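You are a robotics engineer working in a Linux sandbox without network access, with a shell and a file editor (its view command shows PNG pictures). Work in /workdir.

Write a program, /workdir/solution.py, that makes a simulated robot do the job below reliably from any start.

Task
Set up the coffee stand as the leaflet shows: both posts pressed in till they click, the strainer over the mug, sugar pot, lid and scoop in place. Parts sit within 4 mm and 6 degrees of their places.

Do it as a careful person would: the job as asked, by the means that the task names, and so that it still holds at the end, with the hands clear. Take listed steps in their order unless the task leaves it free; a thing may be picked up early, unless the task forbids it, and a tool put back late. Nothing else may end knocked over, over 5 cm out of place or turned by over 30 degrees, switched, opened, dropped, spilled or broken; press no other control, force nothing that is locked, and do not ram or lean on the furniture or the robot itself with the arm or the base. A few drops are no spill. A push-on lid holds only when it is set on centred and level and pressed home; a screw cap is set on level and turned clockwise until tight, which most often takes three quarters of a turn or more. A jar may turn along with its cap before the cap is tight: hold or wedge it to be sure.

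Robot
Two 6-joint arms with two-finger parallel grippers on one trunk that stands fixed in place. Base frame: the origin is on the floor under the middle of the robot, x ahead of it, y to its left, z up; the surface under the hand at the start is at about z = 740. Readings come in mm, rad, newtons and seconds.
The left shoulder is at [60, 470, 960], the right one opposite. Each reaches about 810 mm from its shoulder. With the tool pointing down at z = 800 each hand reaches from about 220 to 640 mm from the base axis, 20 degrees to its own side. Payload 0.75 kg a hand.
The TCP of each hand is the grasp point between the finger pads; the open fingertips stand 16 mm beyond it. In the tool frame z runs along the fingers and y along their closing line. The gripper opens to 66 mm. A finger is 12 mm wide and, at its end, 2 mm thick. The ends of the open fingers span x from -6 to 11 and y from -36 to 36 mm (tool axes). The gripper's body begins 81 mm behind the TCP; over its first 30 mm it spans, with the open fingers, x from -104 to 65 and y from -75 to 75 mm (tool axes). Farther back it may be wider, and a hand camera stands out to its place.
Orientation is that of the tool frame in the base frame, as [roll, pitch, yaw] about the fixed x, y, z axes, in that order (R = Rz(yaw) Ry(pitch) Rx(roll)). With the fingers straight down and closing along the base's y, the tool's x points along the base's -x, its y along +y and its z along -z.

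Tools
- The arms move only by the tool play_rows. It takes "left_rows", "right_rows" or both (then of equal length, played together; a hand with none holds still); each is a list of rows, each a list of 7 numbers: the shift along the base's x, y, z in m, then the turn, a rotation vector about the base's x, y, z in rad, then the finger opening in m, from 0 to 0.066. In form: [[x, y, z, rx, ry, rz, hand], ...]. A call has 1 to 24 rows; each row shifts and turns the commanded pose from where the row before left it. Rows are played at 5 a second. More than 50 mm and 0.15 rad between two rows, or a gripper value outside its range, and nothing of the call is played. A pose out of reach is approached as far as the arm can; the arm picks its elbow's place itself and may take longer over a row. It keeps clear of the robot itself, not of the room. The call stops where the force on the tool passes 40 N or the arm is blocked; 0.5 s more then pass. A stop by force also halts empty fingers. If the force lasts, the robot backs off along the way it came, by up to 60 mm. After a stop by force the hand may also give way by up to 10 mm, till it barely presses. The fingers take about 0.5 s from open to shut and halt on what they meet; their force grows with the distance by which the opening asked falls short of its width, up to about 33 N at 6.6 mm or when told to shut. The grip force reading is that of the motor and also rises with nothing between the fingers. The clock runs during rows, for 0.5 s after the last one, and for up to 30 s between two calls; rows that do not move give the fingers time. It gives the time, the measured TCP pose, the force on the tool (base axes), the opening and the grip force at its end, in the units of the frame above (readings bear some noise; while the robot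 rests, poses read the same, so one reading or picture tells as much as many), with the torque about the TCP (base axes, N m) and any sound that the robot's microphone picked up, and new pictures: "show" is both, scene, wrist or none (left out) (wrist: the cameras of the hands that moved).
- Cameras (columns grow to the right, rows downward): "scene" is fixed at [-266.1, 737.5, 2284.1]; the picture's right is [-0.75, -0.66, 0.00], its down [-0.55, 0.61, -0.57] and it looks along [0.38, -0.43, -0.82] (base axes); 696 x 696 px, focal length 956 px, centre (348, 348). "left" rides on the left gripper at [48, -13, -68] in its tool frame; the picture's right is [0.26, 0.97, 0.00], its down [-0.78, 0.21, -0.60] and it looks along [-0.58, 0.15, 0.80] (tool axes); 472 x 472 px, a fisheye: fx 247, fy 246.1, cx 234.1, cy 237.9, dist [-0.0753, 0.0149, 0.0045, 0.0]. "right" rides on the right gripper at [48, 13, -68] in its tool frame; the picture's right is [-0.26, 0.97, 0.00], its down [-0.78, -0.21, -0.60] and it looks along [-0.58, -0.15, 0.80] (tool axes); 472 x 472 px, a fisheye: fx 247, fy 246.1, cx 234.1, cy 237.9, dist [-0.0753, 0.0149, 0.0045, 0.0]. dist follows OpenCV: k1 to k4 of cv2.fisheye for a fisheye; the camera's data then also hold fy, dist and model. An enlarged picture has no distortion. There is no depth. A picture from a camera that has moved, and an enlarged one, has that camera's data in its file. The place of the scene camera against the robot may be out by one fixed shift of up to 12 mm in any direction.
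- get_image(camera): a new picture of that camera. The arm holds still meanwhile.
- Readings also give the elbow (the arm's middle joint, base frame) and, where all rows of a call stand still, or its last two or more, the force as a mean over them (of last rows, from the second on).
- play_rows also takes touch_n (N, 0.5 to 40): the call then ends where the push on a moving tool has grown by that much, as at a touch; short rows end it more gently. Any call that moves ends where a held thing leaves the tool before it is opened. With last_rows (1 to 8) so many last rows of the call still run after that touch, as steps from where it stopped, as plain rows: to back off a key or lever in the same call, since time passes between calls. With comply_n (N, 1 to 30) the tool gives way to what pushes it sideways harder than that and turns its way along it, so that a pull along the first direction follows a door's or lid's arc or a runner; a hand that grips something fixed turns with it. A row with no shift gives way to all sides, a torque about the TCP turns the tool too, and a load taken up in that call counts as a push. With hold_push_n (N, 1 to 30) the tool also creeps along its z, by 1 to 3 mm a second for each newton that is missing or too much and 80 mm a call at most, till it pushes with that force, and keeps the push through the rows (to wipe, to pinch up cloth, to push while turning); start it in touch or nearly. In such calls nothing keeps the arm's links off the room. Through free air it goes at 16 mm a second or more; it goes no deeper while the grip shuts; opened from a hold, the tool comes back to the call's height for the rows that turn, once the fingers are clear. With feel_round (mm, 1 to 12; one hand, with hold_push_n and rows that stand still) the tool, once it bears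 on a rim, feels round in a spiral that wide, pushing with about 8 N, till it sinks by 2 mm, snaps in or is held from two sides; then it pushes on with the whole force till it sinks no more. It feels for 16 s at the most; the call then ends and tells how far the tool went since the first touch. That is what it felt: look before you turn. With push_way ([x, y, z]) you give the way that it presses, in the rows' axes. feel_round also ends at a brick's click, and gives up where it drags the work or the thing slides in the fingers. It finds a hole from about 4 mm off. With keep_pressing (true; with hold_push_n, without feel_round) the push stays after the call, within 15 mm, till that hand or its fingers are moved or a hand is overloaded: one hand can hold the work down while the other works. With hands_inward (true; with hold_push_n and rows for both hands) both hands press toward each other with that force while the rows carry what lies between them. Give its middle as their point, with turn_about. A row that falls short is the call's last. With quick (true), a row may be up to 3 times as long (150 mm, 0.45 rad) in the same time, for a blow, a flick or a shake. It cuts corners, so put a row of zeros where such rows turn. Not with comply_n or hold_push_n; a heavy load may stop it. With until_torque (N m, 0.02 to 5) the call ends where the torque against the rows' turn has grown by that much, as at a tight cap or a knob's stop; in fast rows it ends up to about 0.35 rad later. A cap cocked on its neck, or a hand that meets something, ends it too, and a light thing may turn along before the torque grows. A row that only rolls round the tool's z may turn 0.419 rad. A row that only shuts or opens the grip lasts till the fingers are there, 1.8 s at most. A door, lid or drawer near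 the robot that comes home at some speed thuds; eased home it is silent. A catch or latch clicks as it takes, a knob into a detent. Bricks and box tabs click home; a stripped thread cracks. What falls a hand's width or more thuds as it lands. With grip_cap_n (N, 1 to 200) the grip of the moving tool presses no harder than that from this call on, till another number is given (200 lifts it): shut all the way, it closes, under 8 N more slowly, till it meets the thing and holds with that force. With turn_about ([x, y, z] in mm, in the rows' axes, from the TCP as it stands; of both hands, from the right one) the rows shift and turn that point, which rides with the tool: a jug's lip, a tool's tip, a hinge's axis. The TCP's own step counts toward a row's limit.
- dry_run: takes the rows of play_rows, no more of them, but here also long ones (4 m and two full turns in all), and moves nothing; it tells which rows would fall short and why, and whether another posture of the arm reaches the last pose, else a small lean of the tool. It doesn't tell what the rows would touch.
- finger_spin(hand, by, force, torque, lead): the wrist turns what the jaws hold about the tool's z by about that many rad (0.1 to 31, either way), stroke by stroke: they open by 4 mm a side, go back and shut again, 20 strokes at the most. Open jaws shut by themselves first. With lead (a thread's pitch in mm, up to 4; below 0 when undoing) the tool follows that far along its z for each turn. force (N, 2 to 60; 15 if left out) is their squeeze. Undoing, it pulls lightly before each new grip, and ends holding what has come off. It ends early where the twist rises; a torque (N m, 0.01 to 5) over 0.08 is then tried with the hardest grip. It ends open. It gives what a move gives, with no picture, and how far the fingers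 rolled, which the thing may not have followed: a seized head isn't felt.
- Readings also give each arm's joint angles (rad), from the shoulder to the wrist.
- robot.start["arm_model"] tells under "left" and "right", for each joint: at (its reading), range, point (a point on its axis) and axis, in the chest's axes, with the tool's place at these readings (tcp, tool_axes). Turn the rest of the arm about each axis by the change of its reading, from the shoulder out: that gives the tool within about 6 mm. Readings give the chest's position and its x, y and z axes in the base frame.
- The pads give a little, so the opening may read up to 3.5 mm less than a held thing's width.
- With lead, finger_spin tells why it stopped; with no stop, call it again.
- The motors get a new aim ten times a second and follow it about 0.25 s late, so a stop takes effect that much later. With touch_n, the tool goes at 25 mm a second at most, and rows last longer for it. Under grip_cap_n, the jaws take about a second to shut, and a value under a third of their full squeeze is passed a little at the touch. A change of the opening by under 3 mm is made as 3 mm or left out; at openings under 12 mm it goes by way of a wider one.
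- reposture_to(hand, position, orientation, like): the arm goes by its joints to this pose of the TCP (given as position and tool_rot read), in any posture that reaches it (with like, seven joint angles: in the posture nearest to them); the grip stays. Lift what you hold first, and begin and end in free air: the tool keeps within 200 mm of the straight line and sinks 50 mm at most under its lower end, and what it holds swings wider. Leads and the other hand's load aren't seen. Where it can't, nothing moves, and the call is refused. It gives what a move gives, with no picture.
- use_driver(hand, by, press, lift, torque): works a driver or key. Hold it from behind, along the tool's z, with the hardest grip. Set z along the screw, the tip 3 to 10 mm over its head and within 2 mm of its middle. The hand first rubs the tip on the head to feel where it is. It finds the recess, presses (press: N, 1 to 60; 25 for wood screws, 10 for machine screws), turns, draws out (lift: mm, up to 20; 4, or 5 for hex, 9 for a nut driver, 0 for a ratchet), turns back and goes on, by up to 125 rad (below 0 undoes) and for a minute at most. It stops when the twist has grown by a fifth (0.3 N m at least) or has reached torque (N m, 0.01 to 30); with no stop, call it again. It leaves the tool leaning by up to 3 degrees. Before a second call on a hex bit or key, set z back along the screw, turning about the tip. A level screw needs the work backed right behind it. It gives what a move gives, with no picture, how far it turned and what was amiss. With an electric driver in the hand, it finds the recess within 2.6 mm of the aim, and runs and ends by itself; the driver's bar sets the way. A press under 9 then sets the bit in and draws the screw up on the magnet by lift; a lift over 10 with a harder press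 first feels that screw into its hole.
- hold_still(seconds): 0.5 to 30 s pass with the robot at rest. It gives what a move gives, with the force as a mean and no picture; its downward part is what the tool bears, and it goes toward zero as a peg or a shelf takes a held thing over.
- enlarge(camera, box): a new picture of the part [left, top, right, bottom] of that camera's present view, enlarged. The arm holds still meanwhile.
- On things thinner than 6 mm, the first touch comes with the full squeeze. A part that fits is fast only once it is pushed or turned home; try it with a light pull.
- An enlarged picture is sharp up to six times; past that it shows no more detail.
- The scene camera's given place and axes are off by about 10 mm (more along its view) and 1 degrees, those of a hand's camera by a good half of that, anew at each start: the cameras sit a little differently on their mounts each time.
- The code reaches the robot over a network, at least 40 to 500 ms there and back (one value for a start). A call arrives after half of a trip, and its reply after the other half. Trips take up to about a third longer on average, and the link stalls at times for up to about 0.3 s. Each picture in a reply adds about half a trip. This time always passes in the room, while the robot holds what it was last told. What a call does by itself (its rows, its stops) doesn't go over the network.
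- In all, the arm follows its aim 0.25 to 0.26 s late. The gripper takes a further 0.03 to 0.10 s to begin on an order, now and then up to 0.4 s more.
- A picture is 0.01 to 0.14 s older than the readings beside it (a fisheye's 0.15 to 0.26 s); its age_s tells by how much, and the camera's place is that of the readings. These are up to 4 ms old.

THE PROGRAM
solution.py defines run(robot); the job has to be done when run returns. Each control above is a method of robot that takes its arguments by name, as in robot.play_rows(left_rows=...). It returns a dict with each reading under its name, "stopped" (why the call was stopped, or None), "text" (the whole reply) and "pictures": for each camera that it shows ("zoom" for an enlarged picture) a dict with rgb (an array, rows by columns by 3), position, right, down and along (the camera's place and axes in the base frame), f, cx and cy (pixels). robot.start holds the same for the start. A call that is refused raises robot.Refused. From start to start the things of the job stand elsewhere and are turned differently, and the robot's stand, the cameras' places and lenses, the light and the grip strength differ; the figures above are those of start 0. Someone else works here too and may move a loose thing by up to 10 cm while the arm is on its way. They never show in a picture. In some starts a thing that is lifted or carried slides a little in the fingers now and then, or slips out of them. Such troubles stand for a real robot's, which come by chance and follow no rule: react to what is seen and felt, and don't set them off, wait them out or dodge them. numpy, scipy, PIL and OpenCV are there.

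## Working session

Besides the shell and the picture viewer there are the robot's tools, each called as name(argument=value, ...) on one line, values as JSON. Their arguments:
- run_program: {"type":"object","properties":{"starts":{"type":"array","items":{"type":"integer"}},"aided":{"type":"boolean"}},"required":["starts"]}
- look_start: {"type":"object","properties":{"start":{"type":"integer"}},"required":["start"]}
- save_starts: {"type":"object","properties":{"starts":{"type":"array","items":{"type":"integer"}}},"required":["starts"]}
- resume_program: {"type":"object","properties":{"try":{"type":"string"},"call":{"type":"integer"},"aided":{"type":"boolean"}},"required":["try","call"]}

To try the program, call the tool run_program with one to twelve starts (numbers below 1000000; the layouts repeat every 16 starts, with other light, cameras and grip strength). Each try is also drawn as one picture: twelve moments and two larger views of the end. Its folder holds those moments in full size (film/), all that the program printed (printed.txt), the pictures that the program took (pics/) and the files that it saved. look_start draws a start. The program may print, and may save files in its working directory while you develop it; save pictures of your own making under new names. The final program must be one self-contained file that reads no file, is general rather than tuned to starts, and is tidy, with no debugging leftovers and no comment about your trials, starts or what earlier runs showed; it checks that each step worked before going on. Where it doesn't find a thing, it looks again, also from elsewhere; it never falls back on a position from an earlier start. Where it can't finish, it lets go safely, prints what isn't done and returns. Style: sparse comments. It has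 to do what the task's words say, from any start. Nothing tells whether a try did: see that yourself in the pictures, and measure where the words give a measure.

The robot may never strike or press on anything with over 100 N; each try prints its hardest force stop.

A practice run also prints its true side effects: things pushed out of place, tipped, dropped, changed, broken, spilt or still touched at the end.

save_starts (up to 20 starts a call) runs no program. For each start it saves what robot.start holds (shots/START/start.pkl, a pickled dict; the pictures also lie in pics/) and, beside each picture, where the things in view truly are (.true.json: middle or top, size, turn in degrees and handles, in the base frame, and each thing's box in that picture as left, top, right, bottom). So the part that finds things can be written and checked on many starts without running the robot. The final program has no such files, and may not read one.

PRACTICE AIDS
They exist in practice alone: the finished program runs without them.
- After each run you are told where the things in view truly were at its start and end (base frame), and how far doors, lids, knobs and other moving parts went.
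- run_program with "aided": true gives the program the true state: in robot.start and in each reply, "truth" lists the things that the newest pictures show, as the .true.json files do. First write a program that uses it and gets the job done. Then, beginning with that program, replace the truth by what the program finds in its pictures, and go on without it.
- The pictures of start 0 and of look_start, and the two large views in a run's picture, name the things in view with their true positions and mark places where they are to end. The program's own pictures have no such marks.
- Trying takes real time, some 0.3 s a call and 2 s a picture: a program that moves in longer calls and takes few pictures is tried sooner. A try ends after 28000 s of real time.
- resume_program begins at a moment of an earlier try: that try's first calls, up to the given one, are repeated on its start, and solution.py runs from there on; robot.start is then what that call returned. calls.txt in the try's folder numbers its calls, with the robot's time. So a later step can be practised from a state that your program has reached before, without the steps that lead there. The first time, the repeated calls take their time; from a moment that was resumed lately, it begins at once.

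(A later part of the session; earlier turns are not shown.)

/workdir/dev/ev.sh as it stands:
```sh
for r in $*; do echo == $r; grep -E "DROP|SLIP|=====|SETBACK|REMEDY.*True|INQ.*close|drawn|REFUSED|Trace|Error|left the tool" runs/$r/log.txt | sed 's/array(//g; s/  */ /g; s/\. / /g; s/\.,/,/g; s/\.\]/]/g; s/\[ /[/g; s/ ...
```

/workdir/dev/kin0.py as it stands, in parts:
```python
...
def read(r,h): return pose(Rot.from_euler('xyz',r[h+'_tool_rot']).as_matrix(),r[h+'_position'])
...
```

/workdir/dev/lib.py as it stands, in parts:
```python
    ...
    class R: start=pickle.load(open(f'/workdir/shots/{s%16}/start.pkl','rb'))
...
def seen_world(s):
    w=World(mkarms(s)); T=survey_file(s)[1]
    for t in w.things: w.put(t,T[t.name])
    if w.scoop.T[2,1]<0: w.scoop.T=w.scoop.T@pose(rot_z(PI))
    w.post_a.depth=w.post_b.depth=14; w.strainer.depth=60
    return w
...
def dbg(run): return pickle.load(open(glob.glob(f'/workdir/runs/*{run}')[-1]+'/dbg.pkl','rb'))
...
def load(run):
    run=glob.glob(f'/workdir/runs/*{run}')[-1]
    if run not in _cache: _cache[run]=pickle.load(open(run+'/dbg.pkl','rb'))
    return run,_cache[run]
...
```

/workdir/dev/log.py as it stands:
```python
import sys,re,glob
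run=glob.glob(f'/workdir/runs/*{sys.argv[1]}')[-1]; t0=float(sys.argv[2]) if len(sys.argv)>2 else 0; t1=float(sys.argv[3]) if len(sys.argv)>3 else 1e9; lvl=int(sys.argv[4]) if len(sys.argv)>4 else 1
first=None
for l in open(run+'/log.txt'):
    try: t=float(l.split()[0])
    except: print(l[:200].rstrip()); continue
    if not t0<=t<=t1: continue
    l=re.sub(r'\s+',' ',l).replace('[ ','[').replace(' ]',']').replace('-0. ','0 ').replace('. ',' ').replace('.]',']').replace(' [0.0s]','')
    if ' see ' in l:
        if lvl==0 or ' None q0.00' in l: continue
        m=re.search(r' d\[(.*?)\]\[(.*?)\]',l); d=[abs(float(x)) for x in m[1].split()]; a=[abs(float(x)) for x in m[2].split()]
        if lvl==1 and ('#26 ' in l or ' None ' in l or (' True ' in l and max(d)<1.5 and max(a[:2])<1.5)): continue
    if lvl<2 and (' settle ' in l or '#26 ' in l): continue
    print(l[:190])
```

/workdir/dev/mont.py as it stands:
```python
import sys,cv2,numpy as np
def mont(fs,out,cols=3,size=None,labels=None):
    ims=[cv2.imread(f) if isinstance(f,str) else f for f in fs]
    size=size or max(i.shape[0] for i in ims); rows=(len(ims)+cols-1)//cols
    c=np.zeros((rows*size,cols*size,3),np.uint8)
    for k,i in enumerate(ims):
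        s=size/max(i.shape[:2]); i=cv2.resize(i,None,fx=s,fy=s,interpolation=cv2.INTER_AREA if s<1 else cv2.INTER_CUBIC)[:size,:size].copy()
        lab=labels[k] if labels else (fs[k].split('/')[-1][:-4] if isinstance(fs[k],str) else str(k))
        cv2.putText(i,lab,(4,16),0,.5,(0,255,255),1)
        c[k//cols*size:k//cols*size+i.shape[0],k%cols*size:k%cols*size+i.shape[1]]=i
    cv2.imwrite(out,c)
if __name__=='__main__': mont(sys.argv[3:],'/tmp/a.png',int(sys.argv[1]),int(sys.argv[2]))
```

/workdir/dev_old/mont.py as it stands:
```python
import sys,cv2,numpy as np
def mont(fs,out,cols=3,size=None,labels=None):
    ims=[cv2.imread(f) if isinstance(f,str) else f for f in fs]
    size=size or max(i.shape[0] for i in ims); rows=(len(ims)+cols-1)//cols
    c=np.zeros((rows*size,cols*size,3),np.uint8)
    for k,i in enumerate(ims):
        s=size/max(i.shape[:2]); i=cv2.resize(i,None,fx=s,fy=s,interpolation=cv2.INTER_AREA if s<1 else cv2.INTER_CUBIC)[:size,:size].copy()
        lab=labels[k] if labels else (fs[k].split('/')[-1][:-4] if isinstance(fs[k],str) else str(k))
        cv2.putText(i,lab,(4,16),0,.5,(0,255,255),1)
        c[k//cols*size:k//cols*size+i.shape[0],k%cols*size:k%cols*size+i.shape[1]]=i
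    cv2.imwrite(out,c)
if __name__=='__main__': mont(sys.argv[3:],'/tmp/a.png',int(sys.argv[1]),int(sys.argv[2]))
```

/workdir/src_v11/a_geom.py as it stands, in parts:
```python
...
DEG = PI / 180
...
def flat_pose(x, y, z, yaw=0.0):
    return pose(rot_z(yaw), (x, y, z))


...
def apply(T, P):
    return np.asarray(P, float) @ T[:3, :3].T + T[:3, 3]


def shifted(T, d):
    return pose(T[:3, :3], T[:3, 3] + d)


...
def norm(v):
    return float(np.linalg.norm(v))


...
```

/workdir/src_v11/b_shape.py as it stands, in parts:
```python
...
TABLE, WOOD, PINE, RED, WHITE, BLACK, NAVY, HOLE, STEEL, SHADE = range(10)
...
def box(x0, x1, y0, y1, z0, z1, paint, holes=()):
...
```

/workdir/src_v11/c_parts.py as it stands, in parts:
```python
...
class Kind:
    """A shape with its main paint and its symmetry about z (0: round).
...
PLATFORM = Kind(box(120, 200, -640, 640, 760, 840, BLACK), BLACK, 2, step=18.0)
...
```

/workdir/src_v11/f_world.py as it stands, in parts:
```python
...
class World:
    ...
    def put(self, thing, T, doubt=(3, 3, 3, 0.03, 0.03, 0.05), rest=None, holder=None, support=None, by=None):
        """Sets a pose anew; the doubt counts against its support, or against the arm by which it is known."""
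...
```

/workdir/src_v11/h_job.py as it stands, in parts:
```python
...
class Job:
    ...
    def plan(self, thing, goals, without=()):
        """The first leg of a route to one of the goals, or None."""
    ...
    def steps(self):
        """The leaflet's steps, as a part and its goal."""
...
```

run_program(starts=[220,221,222,223,224,225,226,227,228,229,230,231], aided=true)

```text
start 220: the program ran to its end; ended at 694 s after 364 calls; force stops 0; side effects: none; picture: runs/031_start220/film.png
truly, at the start (base frame, mm): stand base middle [447.0, -73.0, 752.0], turned 151.0 degrees; coffee scoop middle [688.0, 222.0, 746.0], turned -146.0 degrees; enamel mug middle [467.0, -308.0, 768.0], turned 137.0 degrees; sugar pot middle [558.0, -481.0, 763.0], turned -17.0 degrees; sugar pot lid middle [351.0, -360.0, 753.0], turned -47.0 degrees; ring yoke middle [319.0, 152.0, 746.0], turned 11.0 degrees; flannel strainer middle [591.0, -280.0, 796.0], turned 5.0 degrees; turned post middle [583.0, 276.0, 827.0], turned -97.0 degrees; turned post middle [576.0, 217.0, 827.0], turned -97.0 degrees; strainer beaker middle [589.0, -256.0, 780.0], turned -65.0 degrees; yoke rest middle [465.0, 200.0, 746.0], turned -90.0 degrees
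truly, at the end (base frame, mm): stand base middle [447.0, -72.0, 752.0], turned 151.0 degrees; coffee scoop middle [355.0, -64.0, 800.0], turned 151.0 degrees; enamel mug middle [483.0, -79.0, 786.0], turned 151.0 degrees; sugar pot middle [386.0, -18.0, 781.0], turned 16.0 degrees; sugar pot lid middle [385.0, -18.0, 811.0], turned -145.0 degrees; ring yoke middle [477.0, -89.0, 900.0], turned 152.0 degrees; flannel strainer middle [487.0, -66.0, 883.0], turned 152.0 degrees; turned post middle [427.0, -61.0, 829.0], turned -152.0 degrees; turned post middle [529.0, -117.0, 829.0], turned -69.0 degrees
110 mug; 164 pot; 214 lid; 408 scoop; 474 post_b; 534 post_a; 604 yoke; 667 strainer;

start 221: the program ran to its end; ended at 950 s after 516 calls; force stops 0; side effects: none; picture: runs/031_start221/film.png
truly, at the start (base frame, mm): stand base middle [591.0, 184.0, 752.0], turned -92.0 degrees; coffee scoop middle [726.0, 435.0, 746.0], turned -172.0 degrees; enamel mug middle [405.0, -96.0, 768.0], turned -145.0 degrees; sugar pot middle [558.0, -189.0, 763.0], turned 157.0 degrees; sugar pot lid middle [571.0, -268.0, 753.0], turned -77.0 degrees; ring yoke middle [309.0, 121.0, 746.0], turned 103.0 degrees; flannel strainer middle [522.0, -63.0, 796.0], turned 3.0 degrees; turned post middle [567.0, 481.0, 827.0], turned -83.0 degrees; turned post middle [574.0, 421.0, 827.0], turned -83.0 degrees; yoke rest middle [465.0, 400.0, 746.0], turned -90.0 degrees; strainer beaker middle [521.0, -39.0, 780.0], turned -67.0 degrees; peg block middle [574.0, 421.0, 751.0], turned -83.0 degrees
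truly, at the end (base frame, mm): stand base middle [590.0, 185.0, 752.0], turned -93.0 degrees; coffee scoop middle [622.0, 98.0, 800.0], turned -93.0 degrees; enamel mug middle [582.0, 221.0, 786.0], turned -93.0 degrees; sugar pot middle [568.0, 105.0, 781.0], turned -163.0 degrees; sugar pot lid middle [569.0, 104.0, 811.0], turned 108.0 degrees; ring yoke middle [591.0, 219.0, 900.0], turned -93.0 degrees; flannel strainer middle [567.0, 219.0, 883.0], turned -91.0 degrees; turned post middle [589.0, 162.0, 829.0], turned -132.0 degrees; turned post middle [594.0, 277.0, 829.0], turned -93.0 degrees; yoke rest middle [465.0, 400.0, 746.0], turned -90.0 degrees
108 mug; 198 pot; 314 lid; 608 scoop; 670 post_b; 728 post_a; 788 yoke; 930 strainer;

start 222: the program ran to its end; ended at 723 s after 386 calls; force stops 0; side effects: none; picture: runs/031_start222/film.png
truly, at the start (base frame, mm): stand base middle [449.0, 149.0, 752.0], turned -12.0 degrees; coffee scoop middle [664.0, 436.0, 746.0], turned 171.0 degrees; enamel mug middle [631.0, 136.0, 768.0], turned -16.0 degrees; sugar pot middle [327.0, -13.0, 763.0], turned 117.0 degrees; sugar pot lid middle [424.0, -164.0, 753.0], turned -61.0 degrees; ring yoke middle [306.0, 388.0, 746.0], turned -136.0 degrees; flannel strainer middle [528.0, -33.0, 796.0], turned -56.0 degrees; turned post middle [609.0, 421.0, 827.0], turned -76.0 degrees; turned post middle [623.0, 362.0, 827.0], turned -76.0 degrees; strainer beaker middle [548.0, -20.0, 780.0], turned -126.0 degrees; yoke rest middle [465.0, 400.0, 746.0], turned -90.0 degrees; peg block middle [623.0, 362.0, 751.0], turned -76.0 degrees
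truly, at the end (base frame, mm): stand base middle [449.0, 149.0, 752.0], turned -12.0 degrees; coffee scoop middle [539.0, 167.0, 800.0], turned -12.0 degrees; enamel mug middle [413.0, 147.0, 786.0], turned -12.0 degrees; sugar pot middle [525.0, 115.0, 781.0], turned 136.0 degrees; sugar pot lid middle [525.0, 115.0, 811.0], turned -44.0 degrees; ring yoke middle [415.0, 157.0, 900.0], turned -12.0 degrees; flannel strainer middle [409.0, 133.0, 883.0], turned -12.0 degrees; turned post middle [471.0, 145.0, 829.0], turned -112.0 degrees; turned post middle [358.0, 169.0, 829.0], turned -112.0 degrees; yoke rest middle [465.0, 400.0, 746.0], turned -90.0 degrees
117 mug; 162 pot; Setback: the lid is not where it was
315 lid; 454 scoop; 507 post_b; 558 post_a; 623 yoke; 697 strainer;

start 223: the program ran to its end; ended at 815 s after 369 calls; force stops 0; side effects: none; picture: runs/031_start223/film.png
truly, at the start (base frame, mm): stand base middle [410.0, 34.0, 752.0], turned -167.0 degrees; coffee scoop middle [395.0, 166.0, 746.0], turned -99.0 degrees; enamel mug middle [325.0, -414.0, 768.0], turned 159.0 degrees; sugar pot middle [338.0, -256.0, 763.0], turned 142.0 degrees; sugar pot lid middle [420.0, -252.0, 753.0], turned -179.0 degrees; ring yoke middle [610.0, 65.0, 746.0], turned 103.0 degrees; flannel strainer middle [597.0, -245.0, 796.0], turned -49.0 degrees; turned post middle [639.0, 356.0, 827.0], turned -85.0 degrees; turned post middle [644.0, 296.0, 827.0], turned -85.0 degrees; yoke rest middle [465.0, 250.0, 746.0], turned -90.0 degrees; strainer beaker middle [615.0, -229.0, 780.0], turned -119.0 degrees; peg block middle [644.0, 296.0, 751.0], turned -85.0 degrees
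truly, at the end (base frame, mm): stand base middle [410.0, 34.0, 752.0], turned -167.0 degrees; coffee scoop middle [336.0, -20.0, 800.0], turned -167.0 degrees; enamel mug middle [442.0, 51.0, 786.0], turned -166.0 degrees; sugar pot middle [327.0, 32.0, 781.0], turned 38.0 degrees; sugar pot lid middle [327.0, 32.0, 811.0], turned -16.0 degrees; ring yoke middle [444.0, 42.0, 900.0], turned -167.0 degrees; flannel strainer middle [439.0, 66.0, 883.0], turned -167.0 degrees; turned post middle [500.0, 55.0, 829.0], turned -127.0 degrees; turned post middle [387.0, 28.0, 829.0], turned -116.0 degrees
122 mug; 179 pot; 250 lid; Setback: the scoop lies elsewhere
407 scoop; 477 post_a; 543 post_b; 625 yoke; 790 strainer;

start 224: the program ran to its end; ended at 660 s after 349 calls; force stops 0; side effects: none; picture: runs/031_start224/film.png
truly, at the start (base frame, mm): stand base middle [321.0, 48.0, 752.0], turned -58.0 degrees; coffee scoop middle [595.0, 58.0, 746.0], turned 5.0 degrees; enamel mug middle [508.0, 19.0, 768.0], turned -47.0 degrees; sugar pot middle [691.0, -341.0, 763.0], turned -139.0 degrees; sugar pot lid middle [369.0, -293.0, 753.0], turned -88.0 degrees; ring yoke middle [376.0, 293.0, 754.0], turned -108.0 degrees; flannel strainer middle [518.0, -257.0, 796.0], turned -43.0 degrees; turned post middle [620.0, 359.0, 827.0], turned -100.0 degrees; turned post middle [610.0, 300.0, 827.0], turned -100.0 degrees; strainer beaker middle [534.0, -239.0, 780.0], turned -113.0 degrees; yoke rest middle [402.0, 258.0, 746.0], turned -66.0 degrees; peg block middle [610.0, 300.0, 751.0], turned -100.0 degrees
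truly, at the end (base frame, mm): stand base middle [320.0, 49.0, 752.0], turned -58.0 degrees; coffee scoop middle [395.0, -5.0, 800.0], turned -58.0 degrees; enamel mug middle [292.0, 73.0, 786.0], turned -58.0 degrees; sugar pot middle [347.0, -27.0, 781.0], turned -16.0 degrees; sugar pot lid middle [347.0, -27.0, 811.0], turned 164.0 degrees; ring yoke middle [301.0, 78.0, 900.0], turned -58.0 degrees; flannel strainer middle [281.0, 65.0, 883.0], turned -58.0 degrees; turned post middle [332.0, 30.0, 829.0], turned -138.0 degrees; turned post middle [271.0, 128.0, 829.0], turned -158.0 degrees
Setback: the mug lies elsewhere
128 mug; 179 pot; 237 lid; 381 scoop; 440 post_b; 498 post_a; 556 yoke; 632 strainer;

start 225: the program ran to its end; ended at 626 s after 345 calls; force stops 0; side effects: none; picture: runs/031_start225/film.png
truly, at the start (base frame, mm): stand base middle [398.0, 32.0, 752.0], turned -6.0 degrees; coffee scoop middle [662.0, 350.0, 746.0], turned 35.0 degrees; enamel mug middle [428.0, -101.0, 768.0], turned -122.0 degrees; sugar pot middle [479.0, -387.0, 763.0], turned 140.0 degrees; sugar pot lid middle [624.0, 67.0, 753.0], turned -119.0 degrees; ring yoke middle [315.0, 281.0, 746.0], turned 144.0 degrees; flannel strainer middle [566.0, -243.0, 796.0], turned -23.0 degrees; turned post middle [547.0, 436.0, 827.0], turned -87.0 degrees; turned post middle [550.0, 376.0, 827.0], turned -87.0 degrees; strainer beaker middle [576.0, -221.0, 780.0], turned -93.0 degrees; yoke rest middle [465.0, 300.0, 746.0], turned -90.0 degrees; peg block middle [550.0, 376.0, 751.0], turned -87.0 degrees
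truly, at the end (base frame, mm): stand base middle [398.0, 32.0, 752.0], turned -6.0 degrees; coffee scoop middle [487.0, 59.0, 800.0], turned -5.0 degrees; enamel mug middle [363.0, 26.0, 786.0], turned -6.0 degrees; sugar pot middle [477.0, 5.0, 781.0], turned -84.0 degrees; sugar pot lid middle [477.0, 5.0, 811.0], turned -168.0 degrees; ring yoke middle [363.0, 37.0, 900.0], turned -6.0 degrees; flannel strainer middle [361.0, 14.0, 883.0], turned -7.0 degrees; turned post middle [421.0, 30.0, 829.0], turned -136.0 degrees; turned post middle [306.0, 42.0, 829.0], turned 131.0 degrees
110 mug; 164 pot; 218 lid; 347 scoop; 408 post_b; 466 post_a; 522 yoke; 598 strainer;

start 226: the program ran to its end; ended at 715 s after 366 calls; force stops 0; side effects: none; picture: runs/031_start226/film.png
truly, at the start (base frame, mm): stand base middle [437.0, 61.0, 752.0], turned -129.0 degrees; coffee scoop middle [633.0, 115.0, 746.0], turned 163.0 degrees; enamel mug middle [316.0, -125.0, 768.0], turned -176.0 degrees; sugar pot middle [522.0, -422.0, 763.0], turned -21.0 degrees; sugar pot lid middle [402.0, -279.0, 753.0], turned 9.0 degrees; ring yoke middle [403.0, 276.0, 754.0], turned 163.0 degrees; flannel strainer middle [520.0, -166.0, 796.0], turned -54.0 degrees; turned post middle [627.0, 340.0, 827.0], turned -91.0 degrees; turned post middle [626.0, 280.0, 827.0], turned -91.0 degrees; strainer beaker middle [539.0, -152.0, 780.0], turned -124.0 degrees
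truly, at the end (base frame, mm): stand base middle [437.0, 61.0, 752.0], turned -130.0 degrees; coffee scoop middle [411.0, -27.0, 800.0], turned -129.0 degrees; enamel mug middle [452.0, 94.0, 786.0], turned -129.0 degrees; sugar pot middle [373.0, 12.0, 781.0], turned 151.0 degrees; sugar pot lid middle [373.0, 13.0, 811.0], turned 178.0 degrees; ring yoke middle [460.0, 87.0, 900.0], turned -129.0 degrees; flannel strainer middle [442.0, 102.0, 883.0], turned -130.0 degrees; turned post middle [423.0, 43.0, 829.0], turned -119.0 degrees; turned post middle [497.0, 133.0, 829.0], turned -110.0 degrees
115 mug; 175 pot; 241 lid; 439 scoop; 495 post_b; 556 post_a; 618 yoke; 687 strainer;

start 227: the program ran to its end; ended at 835 s after 457 calls; force stops 0; side effects: none; picture: runs/031_start227/film.png
truly, at the start (base frame, mm): stand base middle [425.0, 26.0, 752.0], turned -152.0 degrees; coffee scoop middle [667.0, 259.0, 746.0], turned 172.0 degrees; enamel mug middle [383.0, -183.0, 768.0], turned -49.0 degrees; sugar pot middle [452.0, -297.0, 763.0], turned 39.0 degrees; sugar pot lid middle [701.0, -218.0, 753.0], turned -15.0 degrees; ring yoke middle [409.0, 256.0, 753.0], turned -69.0 degrees; flannel strainer middle [571.0, -234.0, 796.0], turned -5.0 degrees; turned post middle [586.0, 371.0, 827.0], turned -107.0 degrees; turned post middle [569.0, 314.0, 827.0], turned -107.0 degrees; strainer beaker middle [574.0, -210.0, 780.0], turned -75.0 degrees
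truly, at the end (base frame, mm): stand base middle [424.0, 26.0, 752.0], turned -152.0 degrees; coffee scoop middle [366.0, -46.0, 800.0], turned -152.0 degrees; enamel mug middle [451.0, 52.0, 786.0], turned -153.0 degrees; sugar pot middle [346.0, 3.0, 781.0], turned -91.0 degrees; sugar pot lid middle [346.0, 3.0, 811.0], turned -66.0 degrees; ring yoke middle [456.0, 43.0, 900.0], turned -152.0 degrees; flannel strainer middle [443.0, 64.0, 883.0], turned -153.0 degrees; turned post middle [506.0, 70.0, 829.0], turned -131.0 degrees; turned post middle [404.0, 15.0, 829.0], turned -152.0 degrees
128 mug; 181 pot; 376 lid; 537 scoop; 606 post_a; 636 post_b; 690 yoke; 808 strainer;

start 228: the program ran to its end; ended at 689 s after 400 calls; force stops 0; side effects: none; picture: runs/031_start228/film.png
truly, at the start (base frame, mm): stand base middle [506.0, 64.0, 752.0], turned -175.0 degrees; coffee scoop middle [431.0, -111.0, 746.0], turned 26.0 degrees; enamel mug middle [645.0, -149.0, 768.0], turned -49.0 degrees; sugar pot middle [587.0, -466.0, 763.0], turned 61.0 degrees; sugar pot lid middle [324.0, -172.0, 753.0], turned 45.0 degrees; ring yoke middle [300.0, 238.0, 746.0], turned 107.0 degrees; flannel strainer middle [520.0, -195.0, 796.0], turned -1.0 degrees; turned post middle [588.0, 322.0, 827.0], turned -77.0 degrees; turned post middle [602.0, 263.0, 827.0], turned -77.0 degrees; strainer beaker middle [521.0, -171.0, 780.0], turned -71.0 degrees; yoke rest middle [465.0, 300.0, 746.0], turned -90.0 degrees; peg block middle [602.0, 263.0, 751.0], turned -77.0 degrees
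truly, at the end (base frame, mm): stand base middle [506.0, 62.0, 752.0], turned -174.0 degrees; coffee scoop middle [425.0, 18.0, 800.0], turned -174.0 degrees; enamel mug middle [540.0, 76.0, 786.0], turned -175.0 degrees; sugar pot middle [425.0, 73.0, 781.0], turned -152.0 degrees; sugar pot lid middle [426.0, 73.0, 811.0], turned 136.0 degrees; ring yoke middle [542.0, 65.0, 900.0], turned 5.0 degrees; flannel strainer middle [539.0, 91.0, 883.0], turned -174.0 degrees; turned post middle [599.0, 71.0, 829.0], turned -12.0 degrees; turned post middle [483.0, 60.0, 829.0], turned -106.0 degrees
148 mug; 203 pot; 260 lid; 359 scoop; 421 post_a; 482 post_b; 534 yoke; 669 strainer;

start 229: the program ran to its end; ended at 688 s after 374 calls; force stops 0; side effects: none; picture: runs/031_start229/film.png
truly, at the start (base frame, mm): stand base middle [558.0, -22.0, 752.0], turned -87.0 degrees; coffee scoop middle [665.0, 310.0, 746.0], turned 131.0 degrees; enamel mug middle [331.0, -80.0, 768.0], turned -55.0 degrees; sugar pot middle [496.0, -302.0, 763.0], turned -30.0 degrees; sugar pot lid middle [455.0, -488.0, 753.0], turned 58.0 degrees; ring yoke middle [360.0, 237.0, 754.0], turned 176.0 degrees; flannel strainer middle [622.0, -261.0, 796.0], turned -24.0 degrees; turned post middle [561.0, 381.0, 827.0], turned -89.0 degrees; turned post middle [562.0, 321.0, 827.0], turned -89.0 degrees; strainer beaker middle [632.0, -239.0, 780.0], turned -94.0 degrees
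truly, at the end (base frame, mm): stand base middle [558.0, -20.0, 752.0], turned -86.0 degrees; coffee scoop middle [599.0, -103.0, 800.0], turned -88.0 degrees; enamel mug middle [546.0, 14.0, 786.0], turned -86.0 degrees; sugar pot middle [546.0, -100.0, 781.0], turned 91.0 degrees; sugar pot lid middle [546.0, -99.0, 811.0], turned -164.0 degrees; ring yoke middle [556.0, 16.0, 900.0], turned 94.0 degrees; flannel strainer middle [533.0, 13.0, 883.0], turned -86.0 degrees; turned post middle [560.0, -43.0, 829.0], turned -36.0 degrees; turned post middle [552.0, 73.0, 829.0], turned -28.0 degrees
104 mug; 156 pot; 206 lid; 394 scoop; 455 post_b; 506 post_a; 586 yoke; 661 strainer;

start 230: the program ran to its end; ended at 705 s after 394 calls; force stops 0; side effects: none; picture: runs/031_start230/film.png
truly, at the start (base frame, mm): stand base middle [543.0, 32.0, 752.0], turned 28.0 degrees; coffee scoop middle [501.0, 380.0, 746.0], turned 125.0 degrees; enamel mug middle [525.0, -337.0, 768.0], turned -104.0 degrees; sugar pot middle [346.0, 105.0, 763.0], turned 19.0 degrees; sugar pot lid middle [332.0, -134.0, 753.0], turned -132.0 degrees; ring yoke middle [434.0, 277.0, 755.0], turned 34.0 degrees; flannel strainer middle [589.0, -179.0, 796.0], turned -18.0 degrees; turned post middle [585.0, 315.0, 827.0], turned -94.0 degrees; turned post middle [581.0, 255.0, 827.0], turned -94.0 degrees; strainer beaker middle [596.0, -157.0, 780.0], turned -88.0 degrees; yoke rest middle [440.0, 328.0, 746.0], turned -72.0 degrees; peg block middle [581.0, 255.0, 751.0], turned -94.0 degrees
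truly, at the end (base frame, mm): stand base middle [542.0, 32.0, 752.0], turned 29.0 degrees; coffee scoop middle [599.0, 104.0, 800.0], turned 27.0 degrees; enamel mug middle [517.0, 6.0, 786.0], turned 29.0 degrees; sugar pot middle [621.0, 53.0, 781.0], turned 112.0 degrees; sugar pot lid middle [620.0, 53.0, 811.0], turned -83.0 degrees; ring yoke middle [512.0, 15.0, 900.0], turned -151.0 degrees; flannel strainer middle [526.0, -6.0, 883.0], turned 30.0 degrees; turned post middle [562.0, 43.0, 829.0], turned -31.0 degrees; turned post middle [460.0, -13.0, 829.0], turned -93.0 degrees
115 mug; 173 pot; 230 lid; Setback: the scoop lies elsewhere
Setback: the scoop is not where it was
445 scoop; 499 post_a; 547 post_b; 612 yoke; 679 strainer;

start 231: the program ran to its end; ended at 669 s after 402 calls; force stops 0; side effects: none; picture: runs/031_start231/film.png
truly, at the start (base frame, mm): stand base middle [456.0, 89.0, 752.0], turned 157.0 degrees; coffee scoop middle [642.0, 197.0, 746.0], turned -11.0 degrees; enamel mug middle [375.0, -303.0, 768.0], turned -106.0 degrees; sugar pot middle [314.0, -108.0, 763.0], turned 57.0 degrees; sugar pot lid middle [607.0, -83.0, 753.0], turned -94.0 degrees; ring yoke middle [412.0, 288.0, 754.0], turned 64.0 degrees; flannel strainer middle [664.0, -197.0, 796.0], turned -20.0 degrees; turned post middle [596.0, 423.0, 827.0], turned -89.0 degrees; turned post middle [597.0, 363.0, 827.0], turned -89.0 degrees; yoke rest middle [465.0, 301.0, 746.0], turned -90.0 degrees; strainer beaker middle [672.0, -174.0, 780.0], turned -90.0 degrees
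truly, at the end (base frame, mm): stand base middle [455.0, 91.0, 752.0], turned 157.0 degrees; coffee scoop middle [363.0, 91.0, 800.0], turned 156.0 degrees; enamel mug middle [491.0, 86.0, 786.0], turned 157.0 degrees; sugar pot middle [390.0, 138.0, 781.0], turned -29.0 degrees; sugar pot lid middle [390.0, 139.0, 811.0], turned -50.0 degrees; ring yoke middle [488.0, 77.0, 900.0], turned 157.0 degrees; flannel strainer middle [497.0, 99.0, 883.0], turned 157.0 degrees; turned post middle [541.0, 54.0, 829.0], turned -87.0 degrees; turned post middle [434.0, 100.0, 829.0], turned -114.0 degrees
105 mug; 158 pot; 205 lid; 312 scoop; 384 post_a; 457 post_b; 508 yoke; 649 strainer;
```

```bash
cd /workdir; python3 dev/final.py 031; python3 dev/knocks.py 031; for s in 222 230; do W=150 sh dev/ev.sh 031_start$s; done; grep -c "snap" runs/031_*/log.txt | tr '\n' ' '
```

```text
031_start220 OK  mug 1.3 pot 0.6 lid 0.9 scoop 1.7 post 0.2 post 0.7 yoke 0.6 strai 2.6[2.5 -0.6]
031_start221 OK  mug 0.5 pot 1.1 lid 2.4 scoop 0.5 post 0.2 post 1.2 yoke 1.3 strai 1.6[1.4 -0.8]@+2
031_start222 OK  mug 0.6 pot 1.5 lid 1.5 scoop 0.8 post 0.9 post 0.7 yoke 0.8 strai 0.8[-0.8 0.0]
031_start223 OK  mug 0.7 pot 1.8 lid 1.8 scoop 0.7 post 0.6 post 1.0 yoke 0.2 strai 0.8[-0.5 -0.7]
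031_start224 OK  mug 1.0 pot 1.4 lid 1.4 scoop 1.1 post 0.5 post 0.3 yoke 0.8 strai 1.0[0.8 -0.6]
031_start225 OK  mug 0.9 pot 1.5 lid 1.5 scoop 0.7 post 0.4 post 0.6 yoke 1.4 strai 2.3[0.5 2.2]
031_start226 OK  mug 0.3 pot 1.4 lid 2.1 scoop 1.1 post 0.9 post 0.8 yoke 1.0 strai 1.5[0.4 1.5]
031_start227 OK  mug 0.9 pot 1.7 lid 1.7 scoop 0.3 post 0.4 post 0.4 yoke 1.2 strai 1.0[0.8 -0.6]
031_start228 OK  mug 0.4 pot 1.5 lid 2.1 scoop 0.7 post 0.9 post 0.4 yoke 1.4 strai 1.6[-0.9 -1.4]
031_start229 OK  mug 0.5 pot 1.1 lid 2.1 scoop 1.1@-2 post 0.4 post 0.5 yoke 1.2 strai 1.4[0.3 1.4]
031_start230 OK  mug 0.8 pot 2.1 lid 2.2 scoop 0.7@-2 post 0.2 post 0.7 yoke 0.6 strai 2.6[2.2 -1.5]
031_start231 OK  mug 0.5 pot 1.8 lid 1.6 scoop 0.3 post 0.8 post 0.2 yoke 0.8 strai 0.6[-0.5 0.2]
031_start227 lid@152-153(post_b) 24mm 0d t0
== 031_start222
 117.2 #59 ===== mug
 161.8 #88 ===== pot
 226.9 #122 SETBACK the lid gone
 240.3 #128 INQ1 lid close p128 1.28[1.21][219 7 753]t1 1.25[1.18][219 7 753]t0 true [([219, 6, 753], 0)] [3s]
 253.2 #133 INQ3 lid close p133 1.37[1.34, 1.25][219 6 753]t0 1.37[1.34, 1.25][219 6 753]t0 true [([219, 6, 753], 0)] [6s]
 293.8 #150 SLIP lid [0.2 -0.3 -7.6 -0.3 0.4 0.1] 0.24 0.93
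 315.4 #166 ===== lid
 381.5 #197 SLIP scoop [-1.2 2.8 0.2 1.9 0.8 -1 ] 0.71 0.91
 394.3 #206 SLIP scoop [-0.7 3.5 0.2 2.3 0.5 -1.1] 0.67 0.87
 447.9 #237 SLIP scoop [-2.8 2.4 0.8 1.5 1.8 0.1] 0.65 0.87
 453.5 #240 ===== scoop
 506.6 #270 ===== post_b
 558.1 #299 ===== post_a
 622.7 #336 ===== yoke
 682.2 #367 SLIP strainer [0.6 1.2 1 1.3 -0.5 0.1] 0.72 0.87
 696.6 #376 ===== strainer
== 031_start230
 115.3 #58 ===== mug
 172.8 #92 ===== pot
 213.9 #121 SLIP lid [-0.1 0.2 -0.3 -0.5 -1 -0.2] 0.79 0.90
 230.5 #133 ===== lid
 241.9 #137 SETBACK the scoop lies elsewhere
 301.7 #169 SETBACK the scoop gone
 308.2 #172 INQ1 scoop close p172 0.96[0.89][225 -27 745]t90 0.96[0.89][225 -27 745]t90 true [([224, -27, 746], 90)] [4s]
 321.9 #177 INQ3 scoop close p177 0.76[0.49, 0.89][224 -28 746]t90 0.59[0.47, 0.57][224 -28 747]t90 true [([224, -27, 746], 90)] [6s]
 359.8 #191 drawn out 15.0 [189.4 -56.7 743.9]
 444.9 #241 ===== scoop
 498.9 #274 ===== post_a
 546.6 #305 ===== post_b
 612.5 #348 ===== yoke
 679.2 #384 ===== strainer
runs/031_start220/log.txt:2 runs/031_start221/log.txt:2 runs/031_start222/log.txt:2 runs/031_start223/log.txt:2 runs/031_start224/log.txt:2 runs/031_start225/log.txt:2 runs/031_start226/log.txt:2 runs/031_start227/log.txt:2 runs/031_start228/log.txt:2 runs/031_start229/log.txt:2 runs/031_start230/log.txt:2 runs/031_start231/log.txt:2 
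```

```bash
cd /workdir; python3 dev/log.py 031_start222 195 232 1; python3 dev/log.py 031_start230 262 304 1; cat > /tmp/path.py <<'E'
exec(open('/workdir/dev/lib.py').read())
run,a,b=sys.argv[1],int(sys.argv[2]),int(sys.argv[3])
S=dbg(run); prev=None
for i,(n,k,r,p) in enumerate(S['replies']):
    if a<=i+1<=b and n=='play_rows':
        side='left' if 'left_rows' in k else 'right'; rows=np.array(k[side+'_rows'])
        P=np.array(prev[side+'_position'])+np.cumsum(rows[:,:3],0)*1000
        print(i+1,side,r['clock'],r['stopped'],r.get('heard'),'from',prev[side+'_position'],'to',r[side+'_position'],'open',r[side+'_opening'],r[side+'_contact_force']); print('   ',P.round().astype(int).tolist())
    if 'left_position' in r: prev=r
E
python3 /tmp/path.py 031_start222 119 122; python3 /tmp/path.py 031_start230 165 169
```

```text
 207.1 #111 grip 29.8 -> 29.5 f[-3.4 -5.7 2.4] 
 209.8 #113 PLAN lid left cost0.1 w15.8 gc0.0 lean10>10 to pot[524.4 116.7 797.8] [0.1s] 
 223.8 #119 see lid p119 True q0.96 c176 d[-3.6 -0.1 -0.1][0 0 -0] err[-0.3 1.7 0.1] true[293.0, -6.0, 753.0] yaw174/-120 tilt0/0 
 226.9 #121 see lid p121 False q0.00 c266 d[0 0 -0.1][0 0 0] err[73.7 -10.3 0] true[219.0, 6.0, 753.0] yaw173/-120 tilt0/0 
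 226.9 #122 find lid False [0.1s] 
 226.9 #122 SETBACK the lid is not where it was 
 262.3 #149 grip 0 -> 10.6 f[-4.8 1.2 2.2] 
 264.6 #151 PLAN scoop left cost8.8 w12 gc0.0 lean10>10 to None[250 21 746] [1.0s] 
 280.9 #158 grip 26 -> 25.4 f[0.6 -1.3 0] 
 283.6 #160 sides 0.97/112 0.91/104 
 283.6 #160 see scoop p160 True q0.97 c112 d[-0.3 -0.7 -1.5][0.1 0 0.3] err[1.4 -0.4 -0.4] true[292.0, -5.0, 746.0] yaw-119/-120 tilt90/90 
 283.6 #160 PLAN scoop right cost5.7 w12 gc0.0 lean41>49 to base[462.4 -13.5 750.2] [1.8s] 
 298.6 #166 sides 0.99/136 0.86/134 
 298.6 #166 see scoop p166 True q0.99 c136 d[-0.9 2.5 1.1][0.2 -0.1 -0.4] err[0.3 0.5 0.1] true[292.0, -5.0, 746.0] yaw-119/-120 tilt90/90 
 301.7 #168 sides 0.00/225 0.00/234 
 301.7 #168 see scoop p168 False q0.00 c227 d[0 0 -0][0 0.1 0] err[68.3 22.5 0] true[224.0, -27.0, 746.0] yaw-114/-120 tilt90/90 
 301.7 #169 find scoop False [0.2s] 
 301.7 #169 SETBACK the scoop is not where it was 
120 left 226.9 None None from [298.6, -6.9, 880.1] to [295.8, -7.1, 801.7] open 29.8 [1.6, -2.7, 2.6]
    [[297, -5, 863], [296, -6, 836], [295, -5, 810], [294, -5, 796], [294, -5, 796], [294, -5, 796], [294, -5, 796], [294, -5, 796]]
167 right 301.7 None None from [318.1, -20.7, 863.5] to [314.7, -19.2, 784.9] open 25.6 [0.5, -0.9, 1.2]
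    [[317, -22, 852], [317, -21, 833], [316, -20, 810], [315, -20, 791], [314, -21, 781], [314, -21, 781], [314, -21, 781], [314, -21, 781], [314, -21, 781]]
```

```bash
cd /workdir; cat > dev/moves.py <<'E'
import sys,glob,pickle,os,numpy as np
N={'stand base':'base','coffee scoop':'scoop','enamel mug':'mug','sugar pot':'pot','sugar pot lid':'lid','ring yoke':'yoke','flannel strainer':'strainer','strainer beaker':'beaker','yoke rest':'rest','peg block':'block'}
for r in sorted(glob.glob('/workdir/runs/0*')):
    if not os.path.exists(r+'/dbg.pkl') or int(r.split('/')[-1][:3])<11: continue
    last={}; shut=0
    for i,(n,k,rep,p) in enumerate(pickle.load(open(r+'/dbg.pkl','rb'))['replies']):
        if any(rep.get(s+'_gripper_force',0)>15 for s in('left','right')): shut=i
        for t in rep.get('truth') or []:
            nm=N.get(t['name'])
            if not nm: continue
            c=np.array(t['centre'],float)
            if nm in last and last[nm][1]>shut and np.linalg.norm(c-last[nm][0])>20: print(r.split('/')[-1],nm,i,last[nm][0],c,(c-last[nm][0])[:2],round(np.linalg.norm(c-last[nm][0])),'r',round(np.hypot(*c[:2])))
            last[nm]=(c,i)
E
python3 dev/moves.py
```

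```text
011_start14 pot 65 [327. -13. 763.] [366. -80. 763.] [ 39. -67.] 78 r 375
011_start9 mug 29 [ 421. -295.  768.] [ 430. -350.  768.] [  9. -55.] 56 r 554
011_start9 pot 105 [558. -54. 781.] [538. -58. 785.] [-20.  -4.] 21 r 541
011_start9 pot 423 [486.  -7. 950.] [706.  53. 767.] [220.  60.] 292 r 708
011_start9 pot 424 [706.  53. 767.] [ 686. -118.  764.] [ -20. -171.] 172 r 696
014_start8 pot 60 [ 633. -120.  763.] [ 633. -196.  763.] [  0. -76.] 76 r 663
015_start0 mug 37 [507.  19. 789.] [447.  26. 768.] [-60.   7.] 64 r 448
015_start0 pot 57 [ 692. -340.  788.] [ 713. -322.  763.] [21. 18.] 37 r 782
015_start0 pot 66 [ 713. -322.  763.] [ 664. -361.  763.] [-49. -39.] 63 r 756
015_start0 lid 146 [ 375. -290.  780.] [ 458. -246.  754.] [83. 44.] 97 r 520
015_start0 lid 147 [ 458. -246.  754.] [ 480. -255.  753.] [22. -9.] 24 r 544
015_start0 scoop 171 [596.  54. 775.] [443. 363. 746.] [-153.  309.] 346 r 573
015_start6 mug 39 [ 527. -339.  790.] [ 495. -375.  768.] [-32. -36.] 53 r 621
015_start6 pot 94 [345. 106. 786.] [403.  95. 764.] [ 58. -11.] 63 r 414
015_start6 lid 198 [ 332. -134.  776.] [ 364. -111.  753.] [32. 23.] 46 r 381
015_start6 scoop 255 [501. 381. 748.] [508. 362. 746.] [  7. -19.] 20 r 624
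015_start7 mug 38 [ 375. -303.  791.] [ 429. -163.  768.] [ 54. 140.] 152 r 459
015_start7 pot 54 [ 314. -108.  763.] [389. -71. 763.] [75. 37.] 84 r 395
015_start7 pot 70 [389. -71. 785.] [399. -31. 763.] [10. 40.] 47 r 400
015_start7 lid 123 [609. -85. 776.] [593. -62. 753.] [-16.  23.] 36 r 596
015_start7 scoop 204 [324. 417. 770.] [364. 392. 746.] [ 40. -25.] 53 r 535
015_start7 yoke 477 [415. 290. 778.] [436. 223. 763.] [ 21. -67.] 72 r 490
015_start7 strainer 619 [469.  71. 959.] [619. -82. 774.] [ 150. -153.] 283 r 624
015_start9 mug 40 [ 421. -294.  792.] [ 451. -179.  768.] [ 30. 115.] 121 r 485
015_start9 pot 91 [ 626. -424.  787.] [562. -55. 781.] [-64. 369.] 375 r 565
015_start9 lid 107 [ 277. -314.  778.] [ 552. -183.  754.] [275. 131.] 306 r 582
015_start9 scoop 130 [487.  97. 770.] [484.  89. 746.] [-3. -8.] 25 r 492
016_start10 mug 39 [346. 171. 791.] [457. 133. 792.] [111. -38.] 117 r 476
016_start10 pot 95 [325.   1. 785.] [450.  39. 764.] [125.  38.] 132 r 452
016_start10 scoop 253 [463. 450. 769.] [425. 396. 746.] [-38. -54.] 70 r 581
016_start10 yoke 470 [297. 325. 778.] [297. 326. 754.] [0. 1.] 24 r 441
016_start11 mug 43 [512. 204. 835.] [510. 205. 786.] [-2.  1.] 49 r 550
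016_start11 lid 195 [394. 226. 862.] [395. 221. 811.] [ 1. -5.] 51 r 453
016_start11 scoop 224 [386. 170. 823.] [389. 171. 800.] [3. 1.] 23 r 425
016_start13 pot 65 [ 558. -189.  785.] [397.  20. 764.] [-161.  209.] 265 r 398
016_start13 scoop 216 [623.  98. 863.] [655.  95. 765.] [32. -3.] 103 r 662
016_start14 mug 38 [630. 136. 787.] [472. 132. 792.] [-158.   -4.] 158 r 490
016_start14 pot 98 [522. 115. 830.] [524. 115. 781.] [2. 0.] 49 r 536
016_start14 lid 150 [525. 114. 857.] [524. 115. 811.] [-1.  1.] 46 r 536
016_start14 scoop 309 [539. 167. 823.] [539. 167. 800.] [0. 0.] 23 r 564
018_start54 pot 64 [346. 105. 763.] [327. 176. 763.] [-19.  71.] 73 r 371
018_start58 lid 93 [ 562. -242.  753.] [ 564. -189.  753.] [ 2. 53.] 53 r 595
018_start59 mug 32 [326.   7. 768.] [334. -60. 768.] [  8. -67.] 67 r 339
019_start66 pot 62 [ 522. -422.  763.] [ 583. -454.  763.] [ 61. -32.] 69 r 739
019_start76 scoop 153 [688. 222. 746.] [661. 273. 746.] [-27.  51.] 58 r 715
019_start78 scoop 191 [699. 391. 746.] [767. 365. 746.] [ 68. -26.] 73 r 849
023_start124 mug 29 [ 467. -308.  768.] [ 452. -212.  768.] [-15.  96.] 97 r 499
023_start96 mug 29 [508.  19. 768.] [517. -46. 768.] [  9. -65.] 66 r 519
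024_start111 scoop 183 [ 317. -157.  746.] [271. -73. 746.] [-46.  84.] 96 r 281
024_start145 mug 29 [ 428. -101.  768.] [ 443. -187.  768.] [ 15. -86.] 87 r 481
024_start146 mug 30 [ 316. -125.  768.] [272. -57. 768.] [-44.  68.] 81 r 278
024_start150 pot 64 [346. 105. 763.] [311.  31. 763.] [-35. -74.] 82 r 313
024_start154 mug 29 [348. 171. 768.] [376. 123. 768.] [ 28. -48.] 56 r 396
024_start99 scoop 150 [293. 119. 746.] [248.  39. 746.] [-45. -80.] 92 r 251
031_start222 lid 119 [293.  -6. 753.] [219.   6. 753.] [-74.  12.] 75 r 219
031_start223 scoop 124 [395. 166. 746.] [464. 153. 746.] [ 69. -13.] 70 r 489
031_start224 mug 29 [508.  19. 768.] [533. -51. 768.] [ 25. -70.] 74 r 535
031_start230 scoop 166 [292.  -5. 746.] [224. -27. 746.] [-68. -22.] 71 r 226
```

```bash
cd /workdir; cat > dev/t_near.py <<'E'
exec(open('/workdir/dev/lib.py').read())
from multiprocessing import Pool
if len(sys.argv)>1:
    x,z0,z1=map(float,sys.argv[1:4]); PLATFORM=Kind(box(120,x,-640,640,z0,z1,BLACK),BLACK,2,step=18.0)
def one(a):
    name,x,y,yaw=a
    w=seen_world(6); j=Job.__new__(Job); j.arms=w.arms; j.world=w; j.shunned=[]; j.troubles={}
    for t,g in j.steps():
        t.goal=g
    for n in ('mug','pot','lid','scoop'):
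        if n==name: break
        t=getattr(w,n); w.put(t,t.goal.T,support=t.goal.support)
    if name=='yoke':
        for t in w.posts: w.put(t,t.goal.T,support=t.goal.support); t.fast=True
    t=getattr(w,name); rest=t.kind.rests[0]; T=flat_pose(0,0,0,yaw*DEG)@rest; T=shifted(T,np.r_[(x,y)-apply(T,t.kind.mid)[:2],0]); w.put(t,T,rest=rest)
    P=t.cloud
    if ((P[:,0]<178)&(P[:,2]>770)).any(): return 'x'
    if j.plan(t,[t.goal]): return '.'
    t.tight=True
    return 't' if j.plan(t,[t.goal]) else 'N'
xs=(180,195,210,225,240,255); ys=(-300,-150,0,150,300)
with Pool(os.cpu_count()) as p:
  for name,yaws in (('mug',(0,90,200)),('pot',(0,)),('lid',(0,)),('scoop',(0,90,200,290)),('yoke',(0,45,90))):
    A=[(name,x,y,yaw) for x in xs for y in ys for yaw in yaws]; R=dict(zip(A,p.map(one,A)))
    print(name); 
    for x in xs: print('  ',x,'  '.join(''.join(R[name,x,y,yaw] for yaw in yaws) for y in ys),flush=True)
E
nproc; time python3 dev/t_near.py
```

```text
2
mug
   180 xxx  xxx  xxx  xxx  xxx
   195 xxx  xxx  xxx  xxx  xxx
   210 .x.  .x.  .x.  .x.  .x.
   225 ...  ...  ...  ...  ...
   240 ...  ...  ...  ...  ...
   255 ...  ...  ...  ...  ...
pot
   180 x  x  x  x  x
   195 x  x  x  x  x
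   210 .  .  .  .  .
   225 .  .  .  .  .
   240 .  .  .  .  .
   255 .  .  .  .  .
lid
   180 N  t  t  t  t
   195 t  t  t  .  .
   210 .  .  .  .  .
   225 .  .  .  .  .
   240 .  .  .  .  .
   255 .  .  .  .  .
scoop
   180 N.N.  N.N.  N.N.  N.N.  N.N.
   195 N.t.  N...  N.t.  N.t.  N.t.
   210 t...  t...  t...  t...  t...
   225 ....  ....  ....  ....  ....
   240 ....  ....  ....  ....  ....
   255 ....  ....  ....  ....  ....
yoke
   180 .NN  .NN  .tN  .tN  .NN
   195 ..t  .tt  ..t  ..t  ..N
   210 ...  ...  ...  ...  ...
   225 ...  ...  ...  ...  ...
   240 ...  ...  ...  ...  ...
   255 ...  ...  ...  ...  ...
real	4m37.430s
user	7m16.676s
sys	1m36.885s
```

```bash
cd /workdir; python3 dev/build.py solution.py; diff dev/final_025.py solution.py; grep -nE "note\(|dbg|traceback|pickle|open\(|truth" solution.py; python3 -c "import solution"; rm -rf __pycache__; cp solution.py dev/final_v11.py
```

```text
unused numpy 8
unused local edges eye
2516 lines, longest 140
340a341
> OVERHANG = 190.0
1719a1721,1732
> class Start(Spot):
>     """Where a thing is now. What lies under the overhang of the robot's platform has to be drawn out before it is lifted."""
> 
>     def __init__(self, thing):
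>         super().__init__(thing.pose, None, thing.depth)
>         self.under = 0.0 if thing.depth else max(0.0, OVERHANG - thing.cloud[:, 0].min())
> 
>     @property
>     def exit(self):
>         return self.lift * Z + (self.under + 20 if self.under else 0) * X
> 
> 
1858c1871
<     spots = [Spot(thing.pose, None, thing.depth)] + goals + stops
---
>     spots = [Start(thing)] + goals + stops
1933a1947
>             print("Setback:", setback)
2134d2147
<         arm, lift = leg.arm, Spot(thing.T, None, thing.depth).lift
2135a2149
>         arm, T, start = leg.arm, leg.arm.tool, Start(thing)
2137c2151,2153
<         arm.glide(shifted(arm.tool, lift * Z), 8)
---
>         if start.under:
>             arm.glide(shifted(T, start.under * X + 5 * Z), 8)
>         arm.glide(shifted(T, start.exit), 8)
641:        self.note(robot.start)
688:    def note(self, reply):
741:            reply = self.note(self.call("play_rows", **{self.side + "_rows": rows[first:first + 24]}, **options))
833:        self.note(self.call("reposture_to", hand=self.side, position=list(T[:3, 3]), like=list(np.insert(q, 2, 0)),
```

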